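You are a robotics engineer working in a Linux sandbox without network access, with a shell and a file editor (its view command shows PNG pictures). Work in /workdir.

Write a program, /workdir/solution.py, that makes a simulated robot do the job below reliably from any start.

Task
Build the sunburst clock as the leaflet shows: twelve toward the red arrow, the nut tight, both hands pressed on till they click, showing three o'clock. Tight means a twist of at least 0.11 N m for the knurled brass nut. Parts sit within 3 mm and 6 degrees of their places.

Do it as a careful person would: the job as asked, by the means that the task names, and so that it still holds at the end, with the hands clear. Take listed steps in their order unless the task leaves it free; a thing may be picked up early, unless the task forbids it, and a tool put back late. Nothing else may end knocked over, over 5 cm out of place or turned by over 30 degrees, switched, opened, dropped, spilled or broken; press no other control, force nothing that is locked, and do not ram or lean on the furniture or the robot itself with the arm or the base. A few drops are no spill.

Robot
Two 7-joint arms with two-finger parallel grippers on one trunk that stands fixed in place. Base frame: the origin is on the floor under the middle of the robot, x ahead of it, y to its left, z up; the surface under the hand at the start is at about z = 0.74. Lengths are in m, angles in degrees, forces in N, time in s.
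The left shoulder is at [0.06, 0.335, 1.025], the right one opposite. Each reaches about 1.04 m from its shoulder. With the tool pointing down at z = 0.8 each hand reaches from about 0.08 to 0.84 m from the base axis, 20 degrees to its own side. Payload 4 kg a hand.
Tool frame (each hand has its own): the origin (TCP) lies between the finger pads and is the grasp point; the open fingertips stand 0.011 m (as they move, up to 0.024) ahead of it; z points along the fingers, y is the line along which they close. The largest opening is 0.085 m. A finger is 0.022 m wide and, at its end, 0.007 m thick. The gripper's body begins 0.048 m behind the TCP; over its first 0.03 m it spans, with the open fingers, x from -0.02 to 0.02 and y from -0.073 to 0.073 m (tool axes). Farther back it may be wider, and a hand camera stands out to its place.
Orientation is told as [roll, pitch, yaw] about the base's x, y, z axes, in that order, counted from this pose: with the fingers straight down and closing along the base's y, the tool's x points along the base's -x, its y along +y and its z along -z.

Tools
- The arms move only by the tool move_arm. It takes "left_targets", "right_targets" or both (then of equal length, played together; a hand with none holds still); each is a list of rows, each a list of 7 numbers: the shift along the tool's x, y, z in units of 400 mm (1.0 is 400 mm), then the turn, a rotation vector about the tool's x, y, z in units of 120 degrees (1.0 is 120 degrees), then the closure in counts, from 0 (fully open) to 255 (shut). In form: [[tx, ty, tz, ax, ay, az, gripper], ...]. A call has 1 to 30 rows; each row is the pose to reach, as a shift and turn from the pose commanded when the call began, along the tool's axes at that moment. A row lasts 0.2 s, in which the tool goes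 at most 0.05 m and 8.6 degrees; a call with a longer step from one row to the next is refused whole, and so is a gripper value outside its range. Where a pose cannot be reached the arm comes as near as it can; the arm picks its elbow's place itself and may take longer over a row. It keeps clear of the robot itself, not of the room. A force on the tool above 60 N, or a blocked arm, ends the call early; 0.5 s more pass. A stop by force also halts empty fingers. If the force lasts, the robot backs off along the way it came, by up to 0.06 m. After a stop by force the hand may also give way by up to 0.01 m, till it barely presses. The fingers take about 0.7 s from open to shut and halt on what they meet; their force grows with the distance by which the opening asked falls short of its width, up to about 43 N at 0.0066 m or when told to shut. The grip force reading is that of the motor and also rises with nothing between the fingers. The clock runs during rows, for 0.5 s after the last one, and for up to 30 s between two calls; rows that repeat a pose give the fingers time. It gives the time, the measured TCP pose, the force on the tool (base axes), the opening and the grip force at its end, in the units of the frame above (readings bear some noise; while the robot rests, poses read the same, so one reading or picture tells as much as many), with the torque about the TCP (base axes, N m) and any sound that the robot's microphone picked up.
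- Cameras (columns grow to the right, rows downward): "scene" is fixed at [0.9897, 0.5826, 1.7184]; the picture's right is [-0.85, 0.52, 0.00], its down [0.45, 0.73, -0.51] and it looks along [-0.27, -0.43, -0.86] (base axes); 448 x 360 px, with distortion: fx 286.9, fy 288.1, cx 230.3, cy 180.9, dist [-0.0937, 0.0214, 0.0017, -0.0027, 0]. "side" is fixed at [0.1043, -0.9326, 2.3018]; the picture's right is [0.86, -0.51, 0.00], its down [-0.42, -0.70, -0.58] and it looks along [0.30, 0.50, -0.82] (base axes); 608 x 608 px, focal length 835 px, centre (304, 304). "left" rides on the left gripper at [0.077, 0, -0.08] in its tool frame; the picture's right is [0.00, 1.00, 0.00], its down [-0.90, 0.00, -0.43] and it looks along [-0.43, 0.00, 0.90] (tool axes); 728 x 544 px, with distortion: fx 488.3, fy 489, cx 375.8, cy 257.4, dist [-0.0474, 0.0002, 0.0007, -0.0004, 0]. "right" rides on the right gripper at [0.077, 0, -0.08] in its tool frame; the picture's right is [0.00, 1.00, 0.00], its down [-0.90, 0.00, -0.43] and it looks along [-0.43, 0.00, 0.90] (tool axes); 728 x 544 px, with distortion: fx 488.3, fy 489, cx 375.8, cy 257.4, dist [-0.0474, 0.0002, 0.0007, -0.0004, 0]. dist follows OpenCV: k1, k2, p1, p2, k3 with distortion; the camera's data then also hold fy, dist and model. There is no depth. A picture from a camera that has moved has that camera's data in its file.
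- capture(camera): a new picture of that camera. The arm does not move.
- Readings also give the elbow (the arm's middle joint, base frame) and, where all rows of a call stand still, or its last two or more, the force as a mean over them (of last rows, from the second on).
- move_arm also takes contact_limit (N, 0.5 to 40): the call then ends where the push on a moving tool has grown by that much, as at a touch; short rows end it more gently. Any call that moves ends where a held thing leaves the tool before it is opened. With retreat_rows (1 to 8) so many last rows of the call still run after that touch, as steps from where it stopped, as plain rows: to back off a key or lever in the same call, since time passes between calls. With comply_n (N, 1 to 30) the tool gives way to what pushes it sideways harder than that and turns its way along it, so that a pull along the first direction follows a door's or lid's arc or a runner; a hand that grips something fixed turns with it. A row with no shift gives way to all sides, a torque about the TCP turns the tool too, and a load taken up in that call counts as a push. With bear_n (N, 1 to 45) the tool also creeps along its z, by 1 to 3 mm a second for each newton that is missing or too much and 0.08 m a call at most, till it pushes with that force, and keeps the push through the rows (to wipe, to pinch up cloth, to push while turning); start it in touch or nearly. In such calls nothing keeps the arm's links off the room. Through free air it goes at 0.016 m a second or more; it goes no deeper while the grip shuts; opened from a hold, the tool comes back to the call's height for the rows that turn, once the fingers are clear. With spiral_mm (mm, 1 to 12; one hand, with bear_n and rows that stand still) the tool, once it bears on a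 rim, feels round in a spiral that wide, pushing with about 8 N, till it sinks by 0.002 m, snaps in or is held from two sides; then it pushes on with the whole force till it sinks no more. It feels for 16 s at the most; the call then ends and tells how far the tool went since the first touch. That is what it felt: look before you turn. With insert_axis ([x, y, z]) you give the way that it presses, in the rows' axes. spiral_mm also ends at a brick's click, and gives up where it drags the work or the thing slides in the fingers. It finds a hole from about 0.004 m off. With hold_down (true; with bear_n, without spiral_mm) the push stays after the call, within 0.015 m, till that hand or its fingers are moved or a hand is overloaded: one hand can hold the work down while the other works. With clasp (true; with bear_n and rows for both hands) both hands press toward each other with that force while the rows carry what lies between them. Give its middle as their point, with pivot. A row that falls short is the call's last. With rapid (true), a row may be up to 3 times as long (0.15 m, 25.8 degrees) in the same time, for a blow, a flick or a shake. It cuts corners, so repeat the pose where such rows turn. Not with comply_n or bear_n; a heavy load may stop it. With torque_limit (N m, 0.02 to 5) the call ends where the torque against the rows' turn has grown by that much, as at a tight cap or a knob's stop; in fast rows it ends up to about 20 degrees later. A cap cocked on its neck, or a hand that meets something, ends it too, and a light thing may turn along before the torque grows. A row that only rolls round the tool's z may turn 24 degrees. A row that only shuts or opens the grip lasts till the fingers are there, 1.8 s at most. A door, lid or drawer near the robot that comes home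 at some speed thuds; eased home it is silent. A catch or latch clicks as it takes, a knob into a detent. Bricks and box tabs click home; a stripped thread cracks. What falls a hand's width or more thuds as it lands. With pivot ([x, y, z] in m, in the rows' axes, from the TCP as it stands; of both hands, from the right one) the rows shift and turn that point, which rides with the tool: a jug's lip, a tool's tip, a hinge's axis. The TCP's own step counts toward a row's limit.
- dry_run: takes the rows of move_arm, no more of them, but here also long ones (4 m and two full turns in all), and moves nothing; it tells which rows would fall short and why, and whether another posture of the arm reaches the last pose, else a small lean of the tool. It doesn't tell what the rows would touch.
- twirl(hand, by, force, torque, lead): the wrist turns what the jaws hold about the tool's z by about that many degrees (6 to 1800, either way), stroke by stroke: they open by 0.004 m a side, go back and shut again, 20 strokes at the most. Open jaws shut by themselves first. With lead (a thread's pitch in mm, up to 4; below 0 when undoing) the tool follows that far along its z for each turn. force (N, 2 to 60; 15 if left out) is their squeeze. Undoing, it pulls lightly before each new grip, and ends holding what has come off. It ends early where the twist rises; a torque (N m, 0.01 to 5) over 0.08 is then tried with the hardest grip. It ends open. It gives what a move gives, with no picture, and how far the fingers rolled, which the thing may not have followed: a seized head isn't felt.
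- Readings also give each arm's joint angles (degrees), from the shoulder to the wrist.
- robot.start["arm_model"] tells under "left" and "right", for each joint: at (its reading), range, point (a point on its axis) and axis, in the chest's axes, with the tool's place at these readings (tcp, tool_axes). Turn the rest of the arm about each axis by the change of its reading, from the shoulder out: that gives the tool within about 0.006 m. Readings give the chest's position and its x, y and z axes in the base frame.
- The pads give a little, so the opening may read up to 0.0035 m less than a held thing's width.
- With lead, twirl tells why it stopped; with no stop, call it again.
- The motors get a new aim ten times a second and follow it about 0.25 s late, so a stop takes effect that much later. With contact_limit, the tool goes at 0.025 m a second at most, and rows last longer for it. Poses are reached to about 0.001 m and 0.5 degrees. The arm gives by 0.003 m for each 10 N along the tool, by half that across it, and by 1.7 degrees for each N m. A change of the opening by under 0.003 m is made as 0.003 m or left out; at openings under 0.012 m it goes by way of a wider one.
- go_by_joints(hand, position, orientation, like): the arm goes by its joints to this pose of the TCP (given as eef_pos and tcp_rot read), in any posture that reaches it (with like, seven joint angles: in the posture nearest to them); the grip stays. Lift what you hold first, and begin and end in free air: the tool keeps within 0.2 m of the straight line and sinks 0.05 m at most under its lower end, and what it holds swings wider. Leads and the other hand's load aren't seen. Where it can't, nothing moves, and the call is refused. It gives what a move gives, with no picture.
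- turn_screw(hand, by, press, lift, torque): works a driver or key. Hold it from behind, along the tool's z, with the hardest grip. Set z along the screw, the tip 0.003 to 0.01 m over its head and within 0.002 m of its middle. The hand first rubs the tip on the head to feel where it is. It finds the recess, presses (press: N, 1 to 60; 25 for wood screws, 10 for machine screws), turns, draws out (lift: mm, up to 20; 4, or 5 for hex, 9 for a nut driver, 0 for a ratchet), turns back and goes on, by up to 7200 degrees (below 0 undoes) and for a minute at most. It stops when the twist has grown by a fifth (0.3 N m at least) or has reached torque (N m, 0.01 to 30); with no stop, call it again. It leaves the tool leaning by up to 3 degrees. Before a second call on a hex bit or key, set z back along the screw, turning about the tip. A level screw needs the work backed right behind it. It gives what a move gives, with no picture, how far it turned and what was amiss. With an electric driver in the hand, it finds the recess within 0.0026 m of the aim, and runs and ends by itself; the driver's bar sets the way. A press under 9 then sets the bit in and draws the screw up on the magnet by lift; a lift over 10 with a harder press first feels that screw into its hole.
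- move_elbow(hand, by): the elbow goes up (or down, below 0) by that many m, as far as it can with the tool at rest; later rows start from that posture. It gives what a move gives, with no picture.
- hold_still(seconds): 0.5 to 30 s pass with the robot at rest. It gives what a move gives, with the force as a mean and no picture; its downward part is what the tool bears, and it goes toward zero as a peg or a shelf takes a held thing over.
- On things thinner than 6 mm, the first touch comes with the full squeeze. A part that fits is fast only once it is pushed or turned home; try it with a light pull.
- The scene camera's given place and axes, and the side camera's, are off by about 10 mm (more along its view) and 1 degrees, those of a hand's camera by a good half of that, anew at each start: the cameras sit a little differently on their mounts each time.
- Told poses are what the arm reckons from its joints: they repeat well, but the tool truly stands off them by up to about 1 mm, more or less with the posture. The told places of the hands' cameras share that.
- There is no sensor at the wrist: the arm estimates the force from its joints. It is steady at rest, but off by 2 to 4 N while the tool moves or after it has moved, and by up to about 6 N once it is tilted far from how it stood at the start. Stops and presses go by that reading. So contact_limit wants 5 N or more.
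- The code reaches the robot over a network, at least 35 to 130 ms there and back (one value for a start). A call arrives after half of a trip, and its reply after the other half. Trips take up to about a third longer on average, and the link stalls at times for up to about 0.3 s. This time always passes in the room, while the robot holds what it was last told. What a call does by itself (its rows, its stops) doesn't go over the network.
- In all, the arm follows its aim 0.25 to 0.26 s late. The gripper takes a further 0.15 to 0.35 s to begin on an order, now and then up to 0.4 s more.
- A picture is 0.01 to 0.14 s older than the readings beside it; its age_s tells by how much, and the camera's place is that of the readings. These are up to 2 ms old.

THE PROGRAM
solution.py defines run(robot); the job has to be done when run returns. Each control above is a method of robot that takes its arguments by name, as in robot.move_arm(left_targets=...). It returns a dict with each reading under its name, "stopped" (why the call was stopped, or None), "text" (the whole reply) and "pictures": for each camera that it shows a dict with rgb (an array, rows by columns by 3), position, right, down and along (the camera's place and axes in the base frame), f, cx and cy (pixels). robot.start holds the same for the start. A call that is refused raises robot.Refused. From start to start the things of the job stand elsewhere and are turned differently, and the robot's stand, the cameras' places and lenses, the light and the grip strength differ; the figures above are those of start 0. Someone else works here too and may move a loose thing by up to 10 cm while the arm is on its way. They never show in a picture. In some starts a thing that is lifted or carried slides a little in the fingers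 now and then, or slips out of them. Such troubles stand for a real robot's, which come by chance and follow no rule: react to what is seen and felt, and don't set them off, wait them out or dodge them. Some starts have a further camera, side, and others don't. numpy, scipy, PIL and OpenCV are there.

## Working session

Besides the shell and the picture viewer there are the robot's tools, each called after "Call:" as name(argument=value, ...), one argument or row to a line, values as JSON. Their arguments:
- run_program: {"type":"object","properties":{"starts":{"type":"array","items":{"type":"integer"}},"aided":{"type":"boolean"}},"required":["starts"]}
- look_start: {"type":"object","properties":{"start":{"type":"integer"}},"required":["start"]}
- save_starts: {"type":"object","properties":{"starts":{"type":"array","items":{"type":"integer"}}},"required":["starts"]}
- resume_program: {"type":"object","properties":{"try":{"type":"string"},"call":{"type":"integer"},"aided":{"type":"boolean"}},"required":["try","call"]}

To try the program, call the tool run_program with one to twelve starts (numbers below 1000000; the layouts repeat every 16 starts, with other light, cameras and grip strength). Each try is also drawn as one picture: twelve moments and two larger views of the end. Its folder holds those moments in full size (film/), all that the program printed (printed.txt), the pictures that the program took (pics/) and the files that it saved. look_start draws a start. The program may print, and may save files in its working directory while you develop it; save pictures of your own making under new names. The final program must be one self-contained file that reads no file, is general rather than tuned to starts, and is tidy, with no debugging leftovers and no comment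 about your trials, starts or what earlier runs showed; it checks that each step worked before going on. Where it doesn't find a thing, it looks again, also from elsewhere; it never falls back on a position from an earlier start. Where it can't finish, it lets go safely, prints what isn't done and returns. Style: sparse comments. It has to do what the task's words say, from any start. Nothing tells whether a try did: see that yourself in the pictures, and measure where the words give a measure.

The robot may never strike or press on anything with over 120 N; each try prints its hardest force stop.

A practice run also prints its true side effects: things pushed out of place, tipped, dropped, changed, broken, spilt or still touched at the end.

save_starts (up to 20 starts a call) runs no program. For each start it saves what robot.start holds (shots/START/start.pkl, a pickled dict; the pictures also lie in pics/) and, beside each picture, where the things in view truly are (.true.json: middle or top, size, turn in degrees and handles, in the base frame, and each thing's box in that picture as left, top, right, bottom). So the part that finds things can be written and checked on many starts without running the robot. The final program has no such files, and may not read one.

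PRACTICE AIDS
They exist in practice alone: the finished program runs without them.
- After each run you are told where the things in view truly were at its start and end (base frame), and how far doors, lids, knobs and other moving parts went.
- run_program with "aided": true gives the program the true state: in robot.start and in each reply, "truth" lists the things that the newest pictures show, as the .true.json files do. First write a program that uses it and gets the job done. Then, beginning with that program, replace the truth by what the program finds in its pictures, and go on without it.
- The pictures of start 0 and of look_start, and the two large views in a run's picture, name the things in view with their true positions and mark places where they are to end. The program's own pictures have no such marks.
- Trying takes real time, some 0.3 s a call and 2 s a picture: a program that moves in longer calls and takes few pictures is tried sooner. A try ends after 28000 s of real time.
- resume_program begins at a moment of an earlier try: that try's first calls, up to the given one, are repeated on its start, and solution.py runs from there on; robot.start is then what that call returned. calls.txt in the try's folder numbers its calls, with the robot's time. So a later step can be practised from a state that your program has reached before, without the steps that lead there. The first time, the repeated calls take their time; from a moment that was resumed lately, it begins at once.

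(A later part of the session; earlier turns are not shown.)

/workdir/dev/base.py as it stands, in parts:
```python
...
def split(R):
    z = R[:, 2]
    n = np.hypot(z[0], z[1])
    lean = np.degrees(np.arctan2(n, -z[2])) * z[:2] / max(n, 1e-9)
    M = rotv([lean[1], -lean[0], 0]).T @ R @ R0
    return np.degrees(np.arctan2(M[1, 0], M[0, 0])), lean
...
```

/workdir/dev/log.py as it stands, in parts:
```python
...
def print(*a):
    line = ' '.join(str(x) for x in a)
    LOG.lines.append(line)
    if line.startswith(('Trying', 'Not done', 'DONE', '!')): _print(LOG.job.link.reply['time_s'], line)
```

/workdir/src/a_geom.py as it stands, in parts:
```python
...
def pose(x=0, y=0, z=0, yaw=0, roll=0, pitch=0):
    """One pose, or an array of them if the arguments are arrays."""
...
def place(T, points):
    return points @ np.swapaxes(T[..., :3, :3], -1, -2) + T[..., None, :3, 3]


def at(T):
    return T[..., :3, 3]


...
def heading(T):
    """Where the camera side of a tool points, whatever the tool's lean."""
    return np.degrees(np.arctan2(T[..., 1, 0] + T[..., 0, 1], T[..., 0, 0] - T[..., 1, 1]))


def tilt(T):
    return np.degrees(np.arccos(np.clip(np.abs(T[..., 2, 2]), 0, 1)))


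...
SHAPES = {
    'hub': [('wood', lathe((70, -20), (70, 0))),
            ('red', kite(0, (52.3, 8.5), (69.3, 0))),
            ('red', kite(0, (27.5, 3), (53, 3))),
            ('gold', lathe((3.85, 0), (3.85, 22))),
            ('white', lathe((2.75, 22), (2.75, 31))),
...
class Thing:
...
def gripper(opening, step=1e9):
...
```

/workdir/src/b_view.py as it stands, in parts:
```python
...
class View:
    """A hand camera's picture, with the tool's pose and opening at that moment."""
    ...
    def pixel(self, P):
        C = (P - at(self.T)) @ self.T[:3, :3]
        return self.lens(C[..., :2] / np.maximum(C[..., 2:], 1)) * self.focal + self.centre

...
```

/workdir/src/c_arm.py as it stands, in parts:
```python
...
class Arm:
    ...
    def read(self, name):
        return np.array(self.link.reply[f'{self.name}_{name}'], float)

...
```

```bash
cd /workdir; for s in 1 2 4 5 6 7 9 10 11 12 14 15; do echo "== $s"; grep -h -E "tighten|Trying|Not done|DONE" runs/022_start$s/log.txt | cut -c1-170; done; ls runs/022_start5 runs/022_start5/film | head -40
```

```text
== 1
  tighten -1 [-0.08 -0.1   0.11] 42.0 True
  tighten -1 [-0.11 -0.1   0.03] 42.1 True
Trying again: move_arm was refused: NaN is not a number from -3.75 to 3.75
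Trying again: a part cannot be turned (short red hand)
Trying again: a part cannot be turned (short red hand)
Not done: a step did not succeed
== 2
  tighten -1 [-0.1  -0.3   0.03] 39.7 True
  tighten -3 [-0.18 -0.05 -0.06] 40.0 True
Trying again: move_arm was refused: NaN is not a number from -3.75 to 3.75
Trying again: a part cannot be turned (short red hand)
Trying again: a part cannot be turned (short red hand)
Not done: a step did not succeed
== 4
Not done: the left arm did not get where it was sent
== 5
Trying again: the grip missed (nut)
Trying again: a ray met something in front of its hole
  tighten -3 [-0.03 -0.25 -0.15] 42.1 True
  tighten -4 [ 0.1  -0.2  -0.19] 41.6 True
Trying again: move_arm was refused: NaN is not a number from -3.75 to 3.75
Not done: a part slipped from the fingers (short red hand)
== 6
  tighten -1 [ 0.03 -0.13  0.11] 33.8 True
  tighten -3 [ 0.02 -0.24  0.05] 33.1 True
Trying again: move_arm was refused: NaN is not a number from -3.75 to 3.75
Trying again: a part cannot be turned (short red hand)
Trying again: a part cannot be turned (short red hand)
Not done: a step did not succeed
== 7
Trying again: a part slipped from the fingers (nut)
  tighten -1 [ 0.02  0.26 -0.09] 20.7 True
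  tighten -25 [0.1 0.1 0. ] 21.2 True
Trying again: move_arm was refused: NaN is not a number from -3.75 to 3.75
Trying again: a part cannot be turned (short red hand)
Trying again: a part cannot be turned (short red hand)
Not done: a step did not succeed
== 9
  tighten -2 [ 0.68 -0.02  0.01] 27.7 True
  tighten -2 [0.27 0.34 0.03] 28.2 True
Trying again: move_arm was refused: NaN is not a number from -3.75 to 3.75
Trying again: a part cannot be turned (long black hand)
Trying again: a part cannot be turned (long black hand)
Not done: a step did not succeed
== 10
  tighten -1 [ 0.03 -0.51  0.29] 25.1 True
  tighten -5 [ 0.11 -0.21  0.17] 24.9 True
Trying again: move_arm was refused: NaN is not a number from -3.75 to 3.75
Trying again: a part cannot be turned (short red hand)
Trying again: a part cannot be turned (short red hand)
Not done: a step did not succeed
== 11
Trying again: the grip missed (bezel)
Trying again: a part is out of reach (bezel)
Trying again: a part is out of reach (bezel)
Not done: a step did not succeed
== 12
  tighten -2 [ 0.22  0.   -0.2 ] 43.5 True
  tighten -7 [ 0.36  0.2  -0.04] 43.6 True
DONE
== 14
  tighten -1 [-0.35  0.15  0.09] 36.9 True
  tighten -13 [-0.23  0.18  0.21] 36.6 True
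Trying again: move_arm was refused: NaN is not a number from -3.75 to 3.75
Trying again: a part cannot be turned (short red hand)
Trying again: a part cannot be turned (short red hand)
Not done: a step did not succeed
== 15
Trying again: a part is out of reach (nut)
Trying again: a part is out of reach (nut)
Trying again: a part is out of reach (nut)
Not done: a step did not succeed
runs/022_start5:
calls.txt
film
film.png
log.txt
pics
printed.txt
shots.pkl
solution.py

runs/022_start5/film:
00_0s.png
01_35s.png
02_71s.png
03_109s.png
04_164s.png
05_233s.png
06_291s.png
07_405s.png
08_561s.png
09_697s.png
10_828s.png
11_952s.png
```

```bash
cd /workdir; cat > dev/data.py <<'EOF'
import sys,pickle,glob,time,os
for f in ('src/a_geom.py','src/b_view.py'): exec(open('/workdir/'+f).read())
def from_truth(t):
    n=t['name']; c=np.array(t['centre'])*1000; a=t['yaw']+90
    if 'hub' in n: return Thing('hub',pose(*c,a))
    if 'rest' in n: return Thing('long rest' if t['size'][1]>0.08 else 'short rest',pose(c[0],c[1],c[2]-9,a))
    if 'ray' in n: return Thing(n.split()[0],pose(c[0],c[1],757.5 if abs(c[2]-758)<1 else c[2],a))
    if 'dial' in n: return Thing('dial',pose(c[0],c[1],t['foot_top_z'][0]*1000,a))
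    if 'bezel' in n: return Thing('bezel',pose(c[0],c[1],c[2]-6,a))
    if 'nut' in n: return Thing('nut',pose(c[0],c[1],c[2]-4,a))
    if 'red' in n: return Thing('red',pose(c[0],c[1],c[2]-4,a-90)@pose(-13.7))
    if 'black' in n: return Thing('black',pose(c[0],c[1],c[2]-4,a)@pose(-21.7))
RUNS={int(p.split('start')[1]):p for p in sorted(glob.glob('/workdir/runs/020_start*')+glob.glob('/workdir/runs/022_start*'))}
def shots(run):
    return pickle.load(open((RUNS[run] if isinstance(run,int) else run)+'/shots.pkl','rb'))
def pic_of(s):
    p=dict(s['pic']); p['rgb']=cv2.imdecode(p['rgb'],1); return p
def view_of(s,mount=np.zeros(6)):
    return View(pic_of(s),s['tool'],s['opening'],mount)
def things_of(s): return [t for t in map(from_truth,s['truth'] or []) if t]
def bgr(a): return np.clip(a,0,255).astype(np.uint8)[:,:,::-1].copy()
def mont(ims,cols,path,scale=1):
    h=max(i.shape[0] for i in ims); w=max(i.shape[1] for i in ims)
    rows=(len(ims)+cols-1)//cols
    M=np.zeros((rows*h,cols*w,3),np.uint8)
    for k,i in enumerate(ims):
        if i.ndim==2: i=np.dstack([i]*3)
        M[k//cols*h:k//cols*h+i.shape[0],k%cols*w:k%cols*w+i.shape[1]]=i
    if scale!=1: M=cv2.resize(M,None,fx=scale,fy=scale,interpolation=cv2.INTER_AREA if scale<1 else cv2.INTER_CUBIC)
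    cv2.imwrite(path,M)
def overlay(v,things,grip=False,sc=1,col=(0,255,0),im=None):
    if im is None: im=cv2.resize(bgr(v.rgb),None,fx=sc,fy=sc,interpolation=cv2.INTER_CUBIC)
    def hull(P,col):
        uv=(v.pixel(P)+0.5)*sc-0.5
        if np.abs(uv).max()>1e4: return
        cv2.polylines(im,[(cv2.convexHull(uv.astype(np.float32))*16).astype(np.int32)],True,col,1,cv2.LINE_AA,4)
    for t in things:
        for c,P in SHAPES[t.kind]: hull(place(t.T,P),col)
    if grip:
        for P in gripper(v.opening): hull(place(v.tool,P),(0,255,255))
    return im
EOF
mkdir -p tmp; python3 - <<'EOF'
exec(open('dev/data.py').read())
ims=[]
for r in (1,7,10):
    S=shots(r)
    print(r,len(S),[s['tag'][0] for s in S][:60], S[0]['pic'].keys())
    ims+=[bgr(view_of(s).rgb) for s in S[:4]]
mont(ims,4,'tmp/a.png',0.66)
EOF
```

```text
1 77 ['s', 's', 's', 's', 'c', 'c', 'c', 'c', 'c', 'c', 'c', 'c', 'c', 'c', 'c', 'c', 'i', 'p', 'h', 'i', 'p', 'h', 'i', 'p', 'h', 'i', 'p', 'h', 'i', 'i', 'p', 'h', 'i', 'i', 'p', 'h', 'i', 'p', 'h', 'i', 'i', 'p', 'h', 'i', 'i', 'p', 'h', 'i', 'p', 'i', 'i', 'p', 'h', 'i', 'i', 'p', 'h', 'i', 'p', 'i'] dict_keys(['position', 'right', 'down', 'along', 'f', 'cx', 'cy', 'fy', 'dist', 'model', 'age_s', 'rgb'])
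7 81 ['s', 's', 's', 's', 'c', 'c', 'c', 'c', 'c', 'c', 'c', 'c', 'c', 'c', 'c', 'c', 'i', 'p', 'h', 'i', 'p', 'h', 'i', 'p', 'h', 'i', 'p', 'h', 'i', 'i', 'p', 'h', 'i', 'i', 'p', 'h', 'i', 'i', 'p', 'h', 'i', 'p', 'h', 'i', 'i', 'p', 'h', 'i', 'i', 'p', 'h', 'i', 'i', 'p', 'i', 's', 's', 's', 's', 's'] dict_keys(['position', 'right', 'down', 'along', 'f', 'cx', 'cy', 'fy', 'dist', 'model', 'age_s', 'rgb'])
10 73 ['s', 's', 's', 's', 'c', 'c', 'c', 'c', 'c', 'c', 'c', 'c', 'c', 'c', 'c', 'c', 'i', 'p', 'h', 'i', 'i', 'p', 'h', 'i', 'p', 'h', 'i', 'p', 'h', 'i', 'p', 'h', 'i', 'i', 'p', 'h', 'i', 'p', 'h', 'i', 'p', 'h', 'i', 'i', 'p', 'h', 'i', 'p', 'i', 'p', 'h', 'i', 'i', 'p', 'h', 'i', 'p', 'i', 'p', 'h'] dict_keys(['position', 'right', 'down', 'along', 'f', 'cx', 'cy', 'fy', 'dist', 'model', 'age_s', 'rgb'])
```

View /workdir/tmp/a.png

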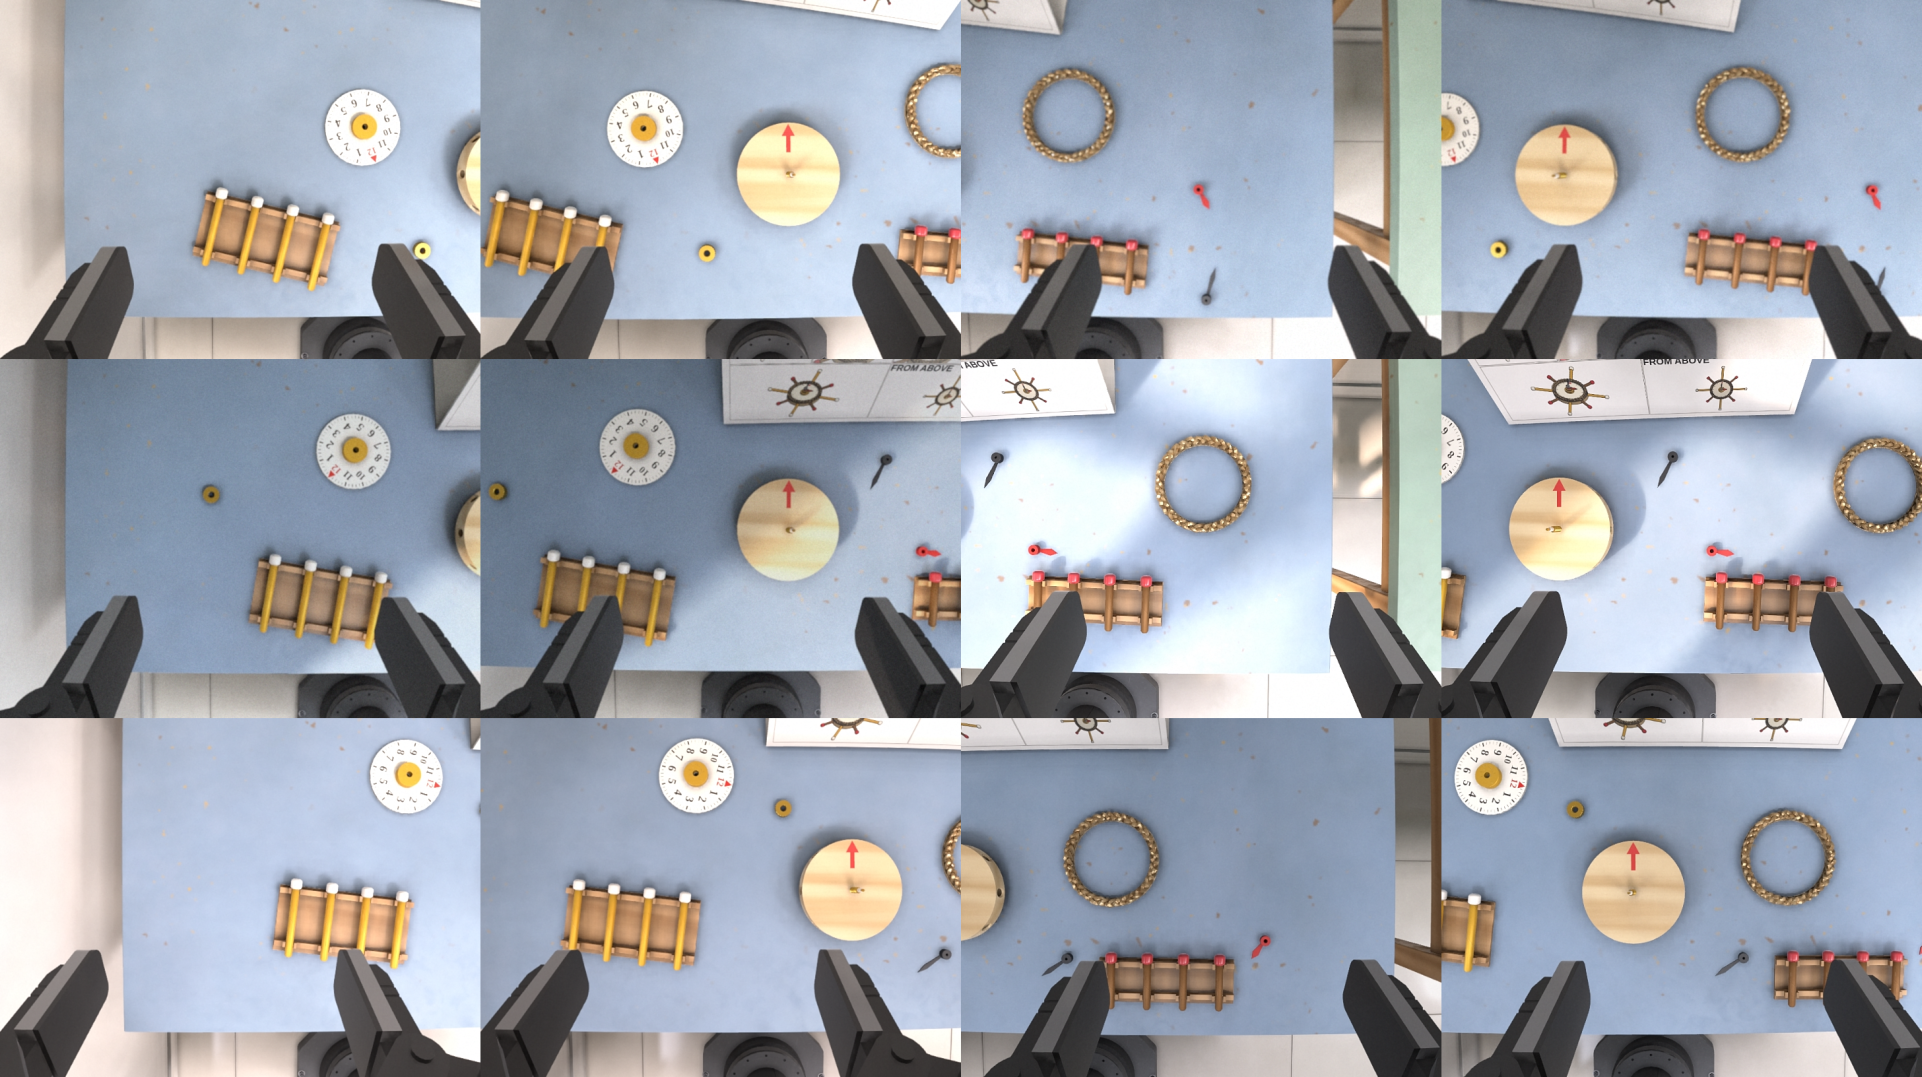

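```bash
cd /workdir; python3 - <<'EOF'
exec(open('dev/data.py').read())
ims=[]
for r in (0,2,3,4,5,6,9,11,12,14,15):
    S=shots(r)
    ims+=[bgr(view_of(s).rgb) for s in (S[1],S[3])]
mont(ims,6,'tmp/a.png',0.44)
EOF
```

```text
(no output)
```

View /workdir/tmp/a.png

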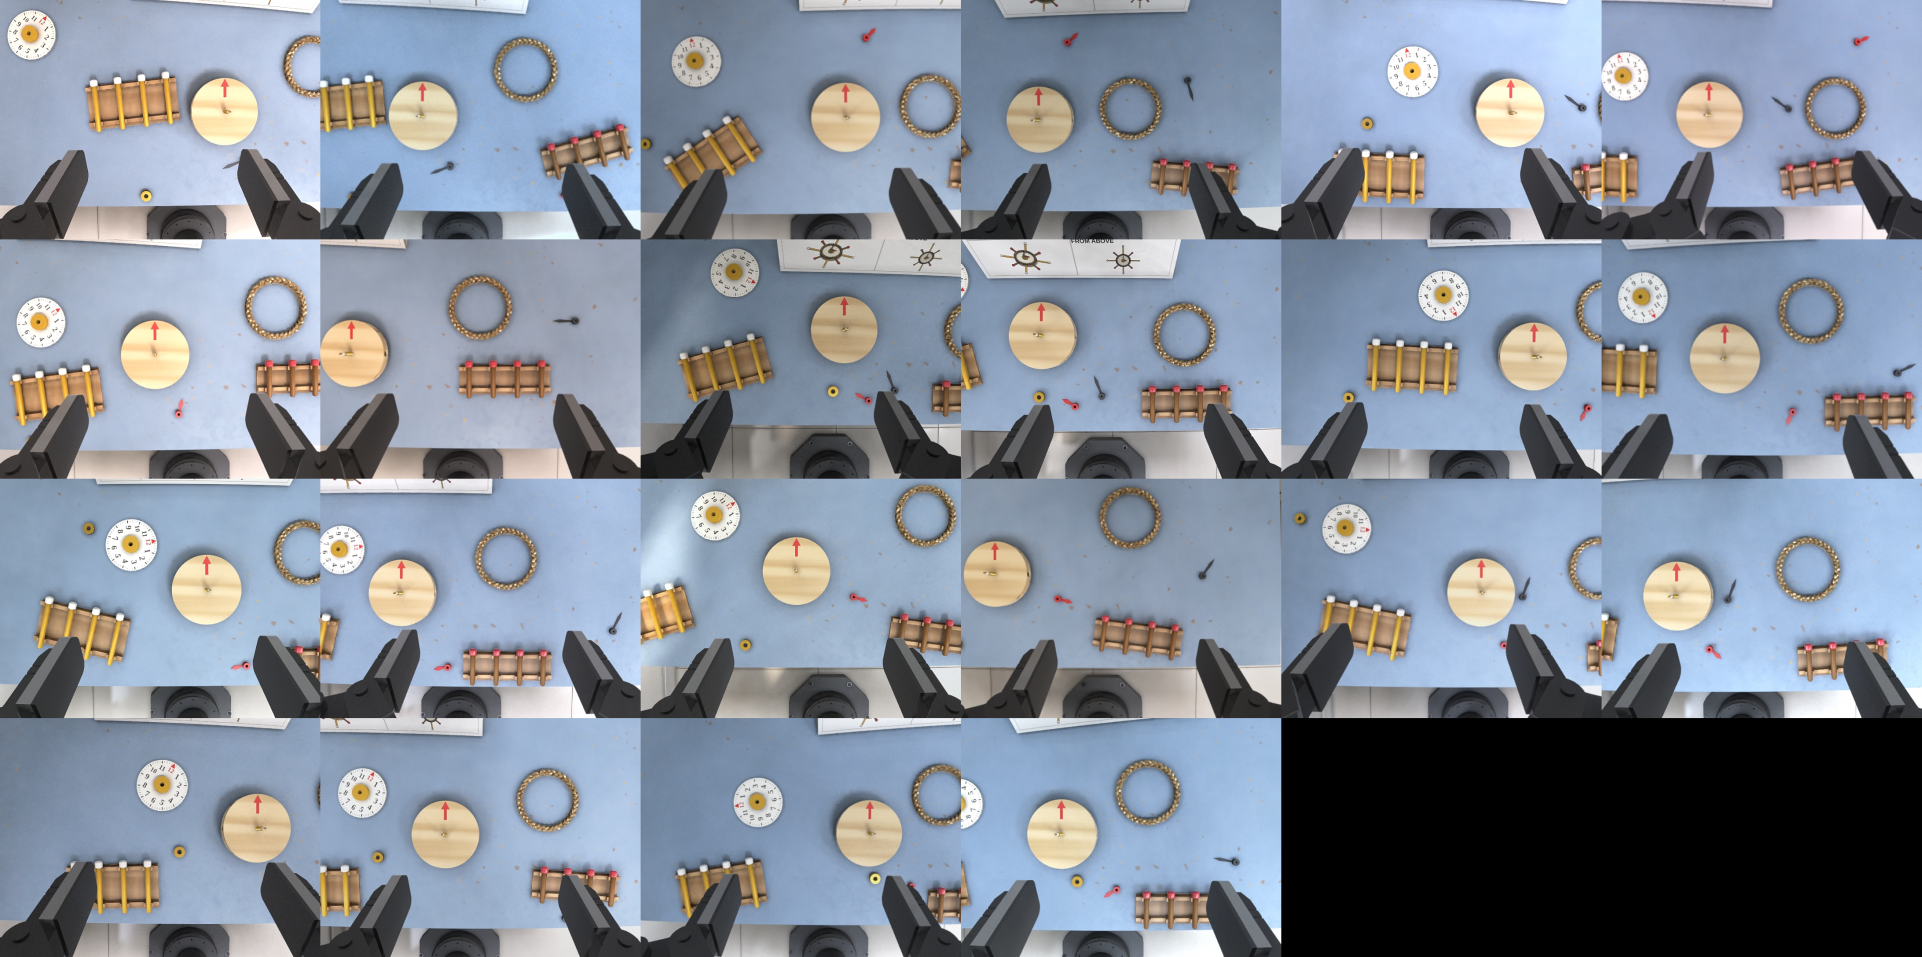

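```bash
cd /workdir; python3 - <<'EOF'
exec(open('dev/data.py').read())
S=shots(12)
print([(i,s['tag'][0],s['held'] and s['held'][0]) for i,s in enumerate(S) if i>15])
idx=[i for i,s in enumerate(S) if s['tag']=='held']
sel=[]
for i in idx[1:2]+idx[5:6]+idx[-5:]:
    sel+= [i-1,i,i+1]
mont([bgr(view_of(S[i]).rgb) for i in sel[:12]],3,'tmp/a.png',0.72)
mont([bgr(view_of(S[i]).rgb) for i in sel[12:]],3,'tmp/b.png',0.72)
EOF
```

```text
[(16, 'c', None), (17, 'h', 'black'), (18, 'i', None), (19, 'p', None), (20, 'h', 'long'), (21, 'i', None), (22, 'p', None), (23, 'h', 'long'), (24, 'i', None), (25, 'p', None), (26, 'h', 'long'), (27, 'i', None), (28, 'p', None), (29, 'h', 'long'), (30, 'i', None), (31, 'i', None), (32, 'p', None), (33, 'h', 'short'), (34, 'i', None), (35, 'i', None), (36, 'p', None), (37, 'h', 'short'), (38, 'i', None), (39, 'i', None), (40, 'p', None), (41, 'h', 'short'), (42, 'i', None), (43, 'p', None), (44, 'h', 'short'), (45, 'i', None), (46, 'i', None), (47, 'p', None), (48, 'h', 'dial'), (49, 'i', None), (50, 'i', None), (51, 'p', None), (52, 'h', 'bezel'), (53, 'i', None), (54, 'i', None), (55, 'p', None), (56, 'h', 'nut'), (57, 'i', None), (58, 'p', None), (59, 'i', None), (60, 'p', None), (61, 'h', 'red'), (62, 'i', None), (63, 'p', None), (64, 'i', None), (65, 'i', None), (66, 'p', None), (67, 'h', 'black'), (68, 'i', None), (69, 'p', None), (70, 'i', None)]
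```

View /workdir/tmp/a.png

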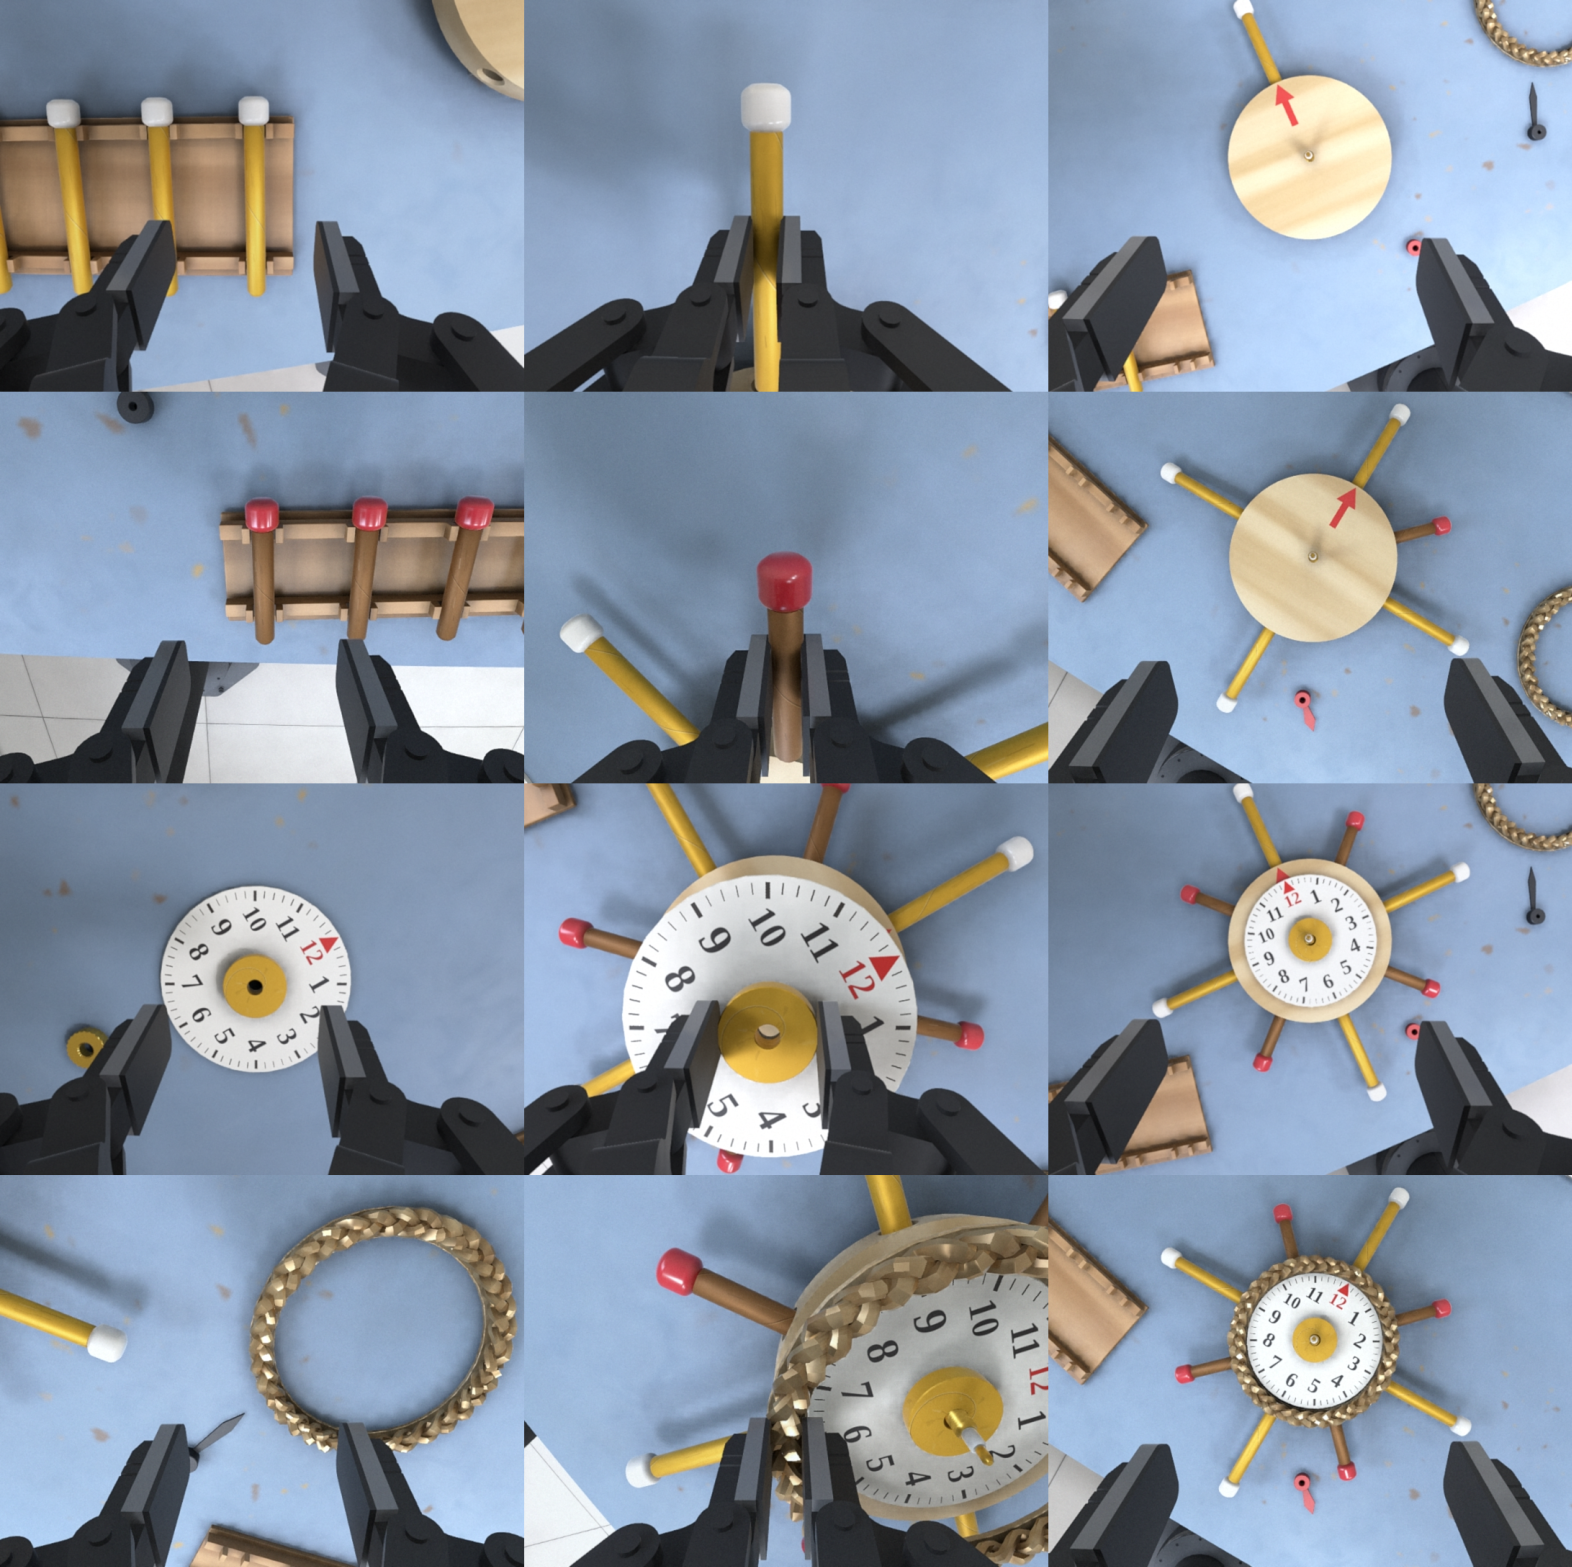

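View /workdir/tmp/b.png

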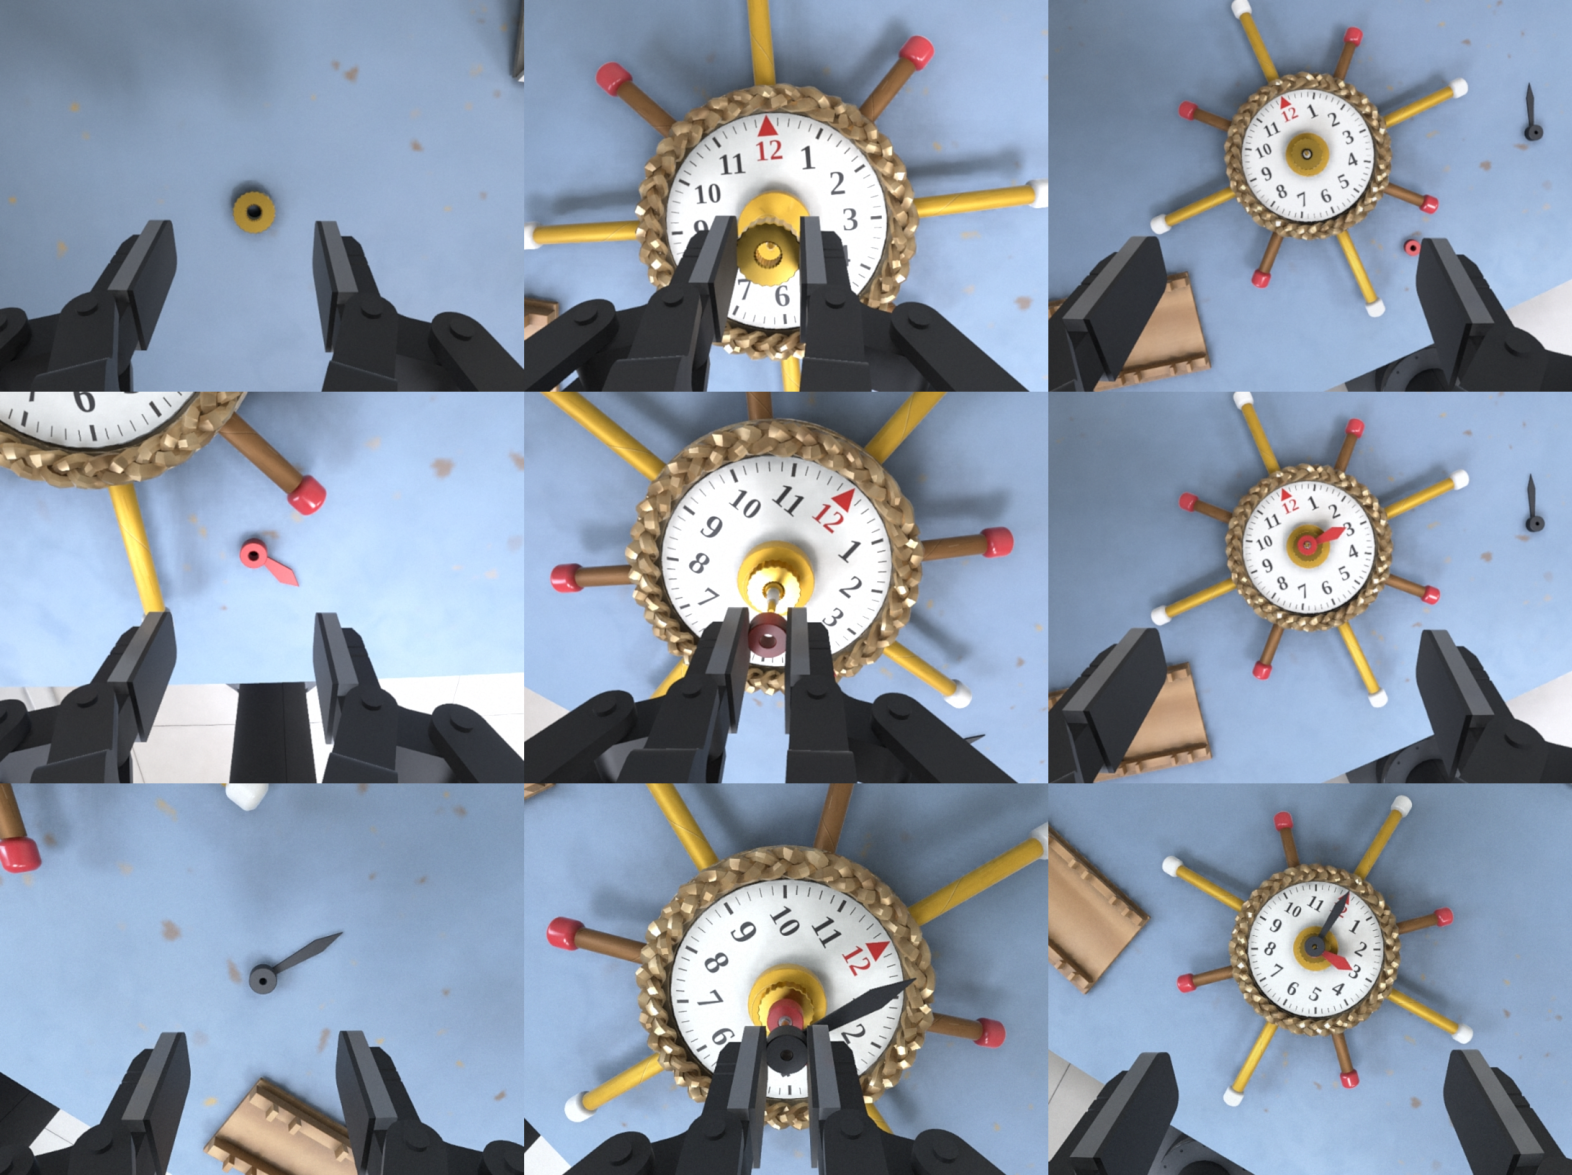

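```bash
cd /workdir; for s in 1 2 5 6 7 9 10 11 12 14 15; do echo "== $s $(grep -h '  held' runs/022_start$s/log.txt | python3 -c "
import sys,re
out=[]
for l in sys.stdin:
    m=re.match(r'\s*held (\w+) \[(.*)\] tilt (\S+) (\S+) yaw (\S+)',l)
    d=[float(x) for x in m[2].split()]
    if max(map(abs,d))>1.3 or abs(float(m[3])-float(m[4]))>3: out.append('%s %s t%s/%s y%s'%(m[1],d,m[3],m[4],m[5]))
print('; '.join(out))")"; done; grep -v "  held" runs/022_start5/log.txt | cut -c1-90 | paste -sd'|'
```

```text
== 1 long [-0.2, -0.0, -0.4] t90/15.3 y-0.3; long [-0.2, -0.6, -1.7] t90/0.1 y0.0; long [0.0, 0.0, 0.1] t90/10.3 y0.0; long [-0.8, -0.2, -0.1] t90/0.1 y0.0; short [0.2, -0.1, -0.8] t90/15.0 y-0.1; short [0.4, 0.4, -1.0] t90/0.2 y-0.3; short [0.2, 0.4, 0.1] t90/9.9 y0.3; short [0.1, 0.3, -0.8] t90/4.8 y-0.2; bezel [1.8, 0.6, -0.9] t1/0.1 y0.1; red [-0.3, -0.7, -4.0] t30/30.2 y0.4
== 2 bezel [-1.1, 1.4, -0.2] t0/0.0 y0.2; long [0.7, -0.1, -0.8] t90/15.1 y-0.1; long [0.3, -0.6, -0.8] t90/0.2 y0.2; long [0.3, -0.4, -0.2] t90/10.1 y-0.3; long [-0.2, 0.6, 0.5] t90/0.3 y0.0; short [0.4, 0.0, 0.1] t90/0.1 y-0.3; short [0.4, -0.1, -0.4] t90/15.2 y0.2; short [-0.4, 0.4, -0.7] t90/20.1 y0.0; short [-1.0, 0.2, 0.3] t90/5.0 y-0.3; red [-1.4, -1.0, -3.3] t33/33.3 y1.5
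== 5 long [-0.2, 0.3, -0.3] t90/14.9 y0.2; long [1.5, 1.7, -0.3] t90/20.2 y0.0; long [2.4, -0.3, -0.2] t89/0.4 y-0.1; long [0.3, -0.5, -0.2] t90/0.1 y0.2; short [0.4, 0.4, -1.1] t90/20.1 y-0.0; short [-0.0, -0.7, -0.9] t90/4.8 y-0.2; short [21.1, 0.2, -1.7] t157/9.8 y11.1; short [9.2, 0.3, -10.5] t127/9.8 y5.0; short [-0.8, -0.7, -0.5] t88/0.1 y-0.1; short [0.0, -0.3, -0.3] t90/10.1 y0.2; nut [1.4, -0.7, 0.2] t1/0.1 y-2.5
== 6 long [1.6, 0.6, -0.8] t89/5.0 y-0.1; long [0.7, 0.1, -0.6] t90/20.1 y0.0; long [-0.5, 0.2, -0.7] t90/0.4 y0.4; long [-0.7, 0.2, -0.3] t90/0.2 y-0.1; short [0.6, 0.3, -0.9] t90/4.8 y0.1; short [0.4, 0.6, 0.1] t90/0.4 y0.2; short [-0.3, -0.5, 0.1] t90/10.0 y0.1; short [0.5, -0.2, -0.6] t90/0.1 y0.0; red [-1.7, -2.5, 0.7] t27/27.1 y0.8
== 7 long [-0.7, 0.3, -0.5] t90/15.0 y-0.0; long [0.0, -0.5, -0.8] t90/0.2 y0.2; long [0.9, 0.6, -0.7] t90/10.1 y-0.1; long [-1.2, 0.0, -0.6] t91/0.2 y0.0; short [0.1, 0.6, -0.3] t90/15.1 y0.2; short [0.1, 0.3, -1.3] t90/5.0 y-0.1; short [0.7, 0.8, -0.8] t90/19.9 y0.3; short [1.4, -0.4, 0.7] t90/4.8 y-0.2; red [-1.2, 0.0, -1.8] t10/10.5 y-0.9
== 9 long [0.3, 0.6, 0.1] t90/15.2 y-0.3; long [0.1, -1.1, -0.7] t90/0.1 y0.1; long [0.8, -0.4, -0.9] t90/10.1 y0.2; long [-0.2, 0.4, -0.6] t91/0.3 y0.2; short [0.6, 0.1, -0.7] t90/14.9 y-0.3; short [0.2, -0.0, -0.3] t90/5.1 y-0.1; short [0.5, 0.1, -0.8] t90/4.8 y-0.1; short [0.8, -0.1, -0.6] t90/0.2 y0.4; black [-1.7, -0.8, -0.2] t0/0.1 y0.0; black [0.2, 0.1, -4.2] t9/10.4 y-0.5
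== 10 long [1.0, 0.4, -1.7] t90/0.1 y-0.1; long [0.1, -0.5, -0.8] t90/19.7 y-0.0; long [-1.0, -0.2, -0.8] t90/0.3 y-0.1; long [-1.7, 0.0, -0.9] t91/0.2 y0.1; short [0.6, 1.1, -0.0] t89/0.2 y-0.1; short [0.1, -0.1, -1.0] t90/0.3 y0.0; short [-0.2, -0.0, -0.4] t90/10.1 y-0.5; short [-1.2, -0.1, -0.3] t90/0.1 y0.0; dial [-1.6, 0.7, 0.2] t1/0.3 y-0.1
== 11 long [0.8, 0.5, 0.4] t90/9.9 y0.1; long [-0.0, -0.1, -0.3] t90/10.2 y-0.3; long [0.4, -0.6, -0.3] t90/10.0 y0.2; long [-0.4, 0.3, -0.5] t90/0.2 y0.0; short [-0.2, -0.6, 0.1] t90/30.3 y0.1; short [-0.2, 0.4, -0.6] t90/15.2 y-0.2; short [0.1, 0.2, -1.1] t90/4.8 y0.2; short [0.3, -0.0, -0.8] t90/15.4 y0.1; dial [-1.5, -0.0, -0.5] t0/0.1 y0.8
== 12 long [0.9, -0.2, -0.5] t90/15.1 y-0.2; long [-0.6, 0.5, 0.0] t90/0.2 y0.1; long [0.4, 0.3, 0.3] t90/10.1 y0.1; long [0.1, 0.2, 0.0] t90/0.1 y0.0; short [0.5, 0.0, -0.3] t90/15.0 y-0.2; short [-0.2, 0.1, -1.1] t89/5.2 y0.2; short [-0.7, -0.1, -1.0] t90/15.2 y0.2; short [0.1, 0.0, -0.3] t90/4.6 y0.0
== 14 long [-0.2, 0.1, -0.5] t90/14.8 y0.1; long [0.1, 0.2, -0.9] t90/0.1 y-0.1; long [-0.2, -0.3, 0.1] t90/10.2 y0.0; long [-0.1, -0.4, -0.1] t90/0.2 y0.2; short [0.3, 0.1, -0.7] t91/5.2 y-0.3; short [-0.0, -0.0, -0.6] t90/5.0 y-0.1; short [0.4, -0.0, -0.2] t90/10.1 y0.2; short [0.0, -0.5, -0.6] t90/0.3 y-0.2; red [0.3, -2.2, 1.0] t25/25.4 y-1.3
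== 15 long [-0.5, -0.2, -0.6] t90/14.6 y0.3; long [-0.4, -0.0, 0.9] t90/0.1 y0.3; long [0.6, 0.5, -0.4] t90/14.8 y0.0; long [0.6, 0.2, -0.1] t91/0.4 y0.0; short [-0.1, -0.4, 0.3] t90/10.1 y-0.3; short [-1.8, 0.3, -0.6] t91/5.6 y0.0; short [-1.6, -1.2, -0.5] t90/10.2 y0.2; short [0.3, 0.5, -0.5] t90/0.4 y-0.3
  80 put_aside|  80 take nut l c3 [610  69 740] 0/0|Trying again: the grip missed (nut)| 115 insert 0| 115 take long l c24 [684 239 758] 25/29| 152 insert -90| 152 take long l c21 [670 289 758] 0/20|! slid long [ 1.5  1.7 -0.3] 90| 184 insert 180| 184 take long l c21 [656 339 758] 0/0|! slid long [ 2.4 -0.3 -0.2] 89| 221 insert 90| 221 take long l c19 [642 389 758] 0/0| 254 insert -45| 266 take short r c32 [ 595 -183  758] 5/21| 298 insert 45| 308 take short l c33 [ 595 -235  758] 11/16| 341 insert -135| 351 take short r c32 [ 595 -287  758] 5/11|! slid short [21.1  0.2 -1.7] 157|Trying again: a ray met something in front of its hole|! slid short [  9.2   0.3 -10.5] 127| 408 insert 135| 416 take short l c21 [557 -82 747] 0/0| 460 insert -135| 470 take short r c32 [ 595 -337  757] 5/11| 514 take dial l c10 [879 293 740] 18/18| 542 turn dial| 542 take dial l c5 [744  50 778] 9/9| 561 turn dial| 561 take dial l c4 [744  50 778] 6/6| 587 take bezel r c3 [ 745 -258  740] 9/9| 622 take nut l c22 [653  -1 740] 30/30| 647 screw| 647 take nut l c0 [745  50 797] 5/5|  tighten -3 [-0.03 -0.25 -0.15] 42.1 True|  tighten -4 [ 0.1  -0.2  -0.19] 41.6 True| 889 take red l c4 [588 -12 740] 12/12| 938 turn red| 938 take red l c8 [744  51 802] 12/12|Trying again: move_arm was refused: NaN is not a number from -3.75 to 3.75|Not done: a part slipped from the fingers (short red hand)
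```

```bash
cd /workdir; python3 - <<'EOF'
exec(open('dev/data.py').read())
S=shots(5)
last=None
for i,s in enumerate(S):
    for t in s['truth']:
        if 'black' in t['name']:
            c=(np.array(t['centre'])*1000).round()
            if last is None or norm(c-last)>2: print(i,s['tag'],s['time'],c,t['yaw'],t['tilt'])
            last=c; li=(i,s['tag'],s['time'])
print('last seen',li,len(S))
print([(i,s['tag'][0],round(s['time'])) for i,s in enumerate(S) if 330<s['time']<420])
idx=[i for i,s in enumerate(S) if 345<s['time']<385][:6]
mont([bgr(view_of(S[i]).rgb) for i in idx],3,'tmp/a.png',0.6)
EOF
tail -12 runs/022_start5/calls.txt | cut -c1-200; tail -5 runs/022_start4/calls.txt | cut -c1-400
```

```text
0 survey 15.5 [631. -64. 744.] -69.0 0
45 held 373.9 [ 374. -219.    7.] 80.0 135
46 inspect 389.3 [ 368. -226.    5.] -22.0 90
last seen (80, 'pre', 942.1) 81
[(41, 'i', 341), (42, 'i', 351), (43, 'p', 356), (44, 'h', 369), (45, 'h', 374), (46, 'i', 389), (47, 's', 396), (48, 's', 399), (49, 's', 405), (50, 's', 408), (51, 'i', 416)]
483 938.1 s capture
484 940.9 s move_arm
485 942.1 s move_arm
486 942.1 s capture
487 943.4 s move_arm
488 944.4 s move_arm
489 946.0 s move_arm
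490 946.9 s move_arm
491 948.3 s move_arm
492 949.4 s move_arm
493 950.2 s move_arm
494 952.4 s move_arm
40 74.3 s capture
41 75.2 s move_arm
42 78.1 s move_arm
43 78.9 s move_arm
44 79.7 s move_arm
```

View /workdir/tmp/a.png

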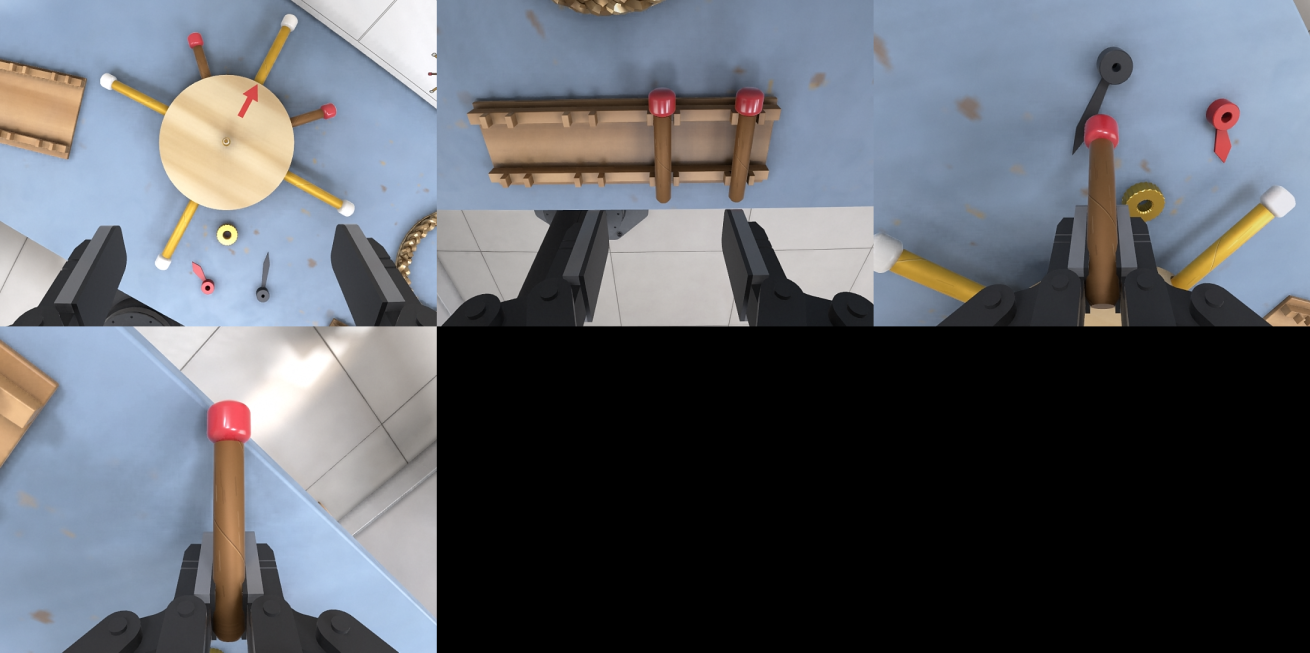

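```bash
cd /workdir; awk '$2>335 && $2<376' runs/022_start5/calls.txt | paste -sd' ' | sed 's/ s / /g; s/move_arm/m/g'; python3 - <<'EOF'
exec(open('dev/data.py').read())
np.set_printoptions(precision=1,suppress=True)
S=shots(5)
for i in (43,44):
    s=S[i]; print(at(s['tool']),heading(s['tool']),tilt(s['tool']),s['opening'],s['held'] and at(s['held'][1]))
    for t in s['truth']:
        if 'short' in t['name'] and 'ray' in t['name']: print(t)
EOF
```

```text
209 335.2 m 210 336.7 m 211 337.8 m 212 340.8 m 213 340.9 capture 214 345.1 m 215 349.9 m 216 351.3 m 217 351.4 capture 218 353.6 m 219 355.0 m 220 356.4 m 221 356.5 capture 222 357.7 m 223 358.7 m 224 360.4 m 225 361.4 m 226 362.8 m 227 363.8 m 228 367.8 m 229 369.2 m 230 369.3 capture 231 371.0 m 232 371.9 m 233 373.9 m 234 374.0 capture 235 375.2 m
[ 599.  -286.7  850. ] 0.008207658759723152 4.704243854188457 50.4 None
{'name': 'short brown ray', 'centre': [0.804, -0.008, 0.765], 'size': [0.016, 0.016, 0.081], 'yaw': -135.0, 'tilt': 95, 'foot_top_z': [0.753, 0.778]}
{'name': 'short brown ray', 'centre': [0.802, 0.109, 0.766], 'size': [0.016, 0.016, 0.081], 'yaw': -44.0, 'tilt': 93, 'foot_top_z': [0.756, 0.777]}
{'name': 'short brown ray', 'centre': [0.595, -0.286, 0.757], 'size': [0.016, 0.016, 0.081], 'yaw': -90.0, 'tilt': 90, 'foot_top_z': [0.748, 0.767]}
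{'name': 'short brown ray', 'centre': [0.595, -0.338, 0.757], 'size': [0.016, 0.016, 0.081], 'yaw': -90.0, 'tilt': 90, 'foot_top_z': [0.748, 0.767]}
[662.5 -40.8 800.2] -134.4796674801746 10.946016959926133 10.4 [-2.2  0.  18.7]
{'name': 'short brown ray', 'centre': [0.804, -0.008, 0.765], 'size': [0.016, 0.016, 0.081], 'yaw': -135.0, 'tilt': 95, 'foot_top_z': [0.753, 0.778]}
{'name': 'short brown ray', 'centre': [0.802, 0.109, 0.766], 'size': [0.016, 0.016, 0.081], 'yaw': -44.0, 'tilt': 93, 'foot_top_z': [0.756, 0.777]}
{'name': 'short brown ray', 'centre': [0.648, -0.051, 0.782], 'size': [0.016, 0.016, 0.081], 'yaw': 147.0, 'tilt': 157, 'foot_top_z': [0.74, 0.823]}
{'name': 'short brown ray', 'centre': [0.595, -0.337, 0.757], 'size': [0.016, 0.016, 0.081], 'yaw': -90.0, 'tilt': 90, 'foot_top_z': [0.748, 0.767]}
```

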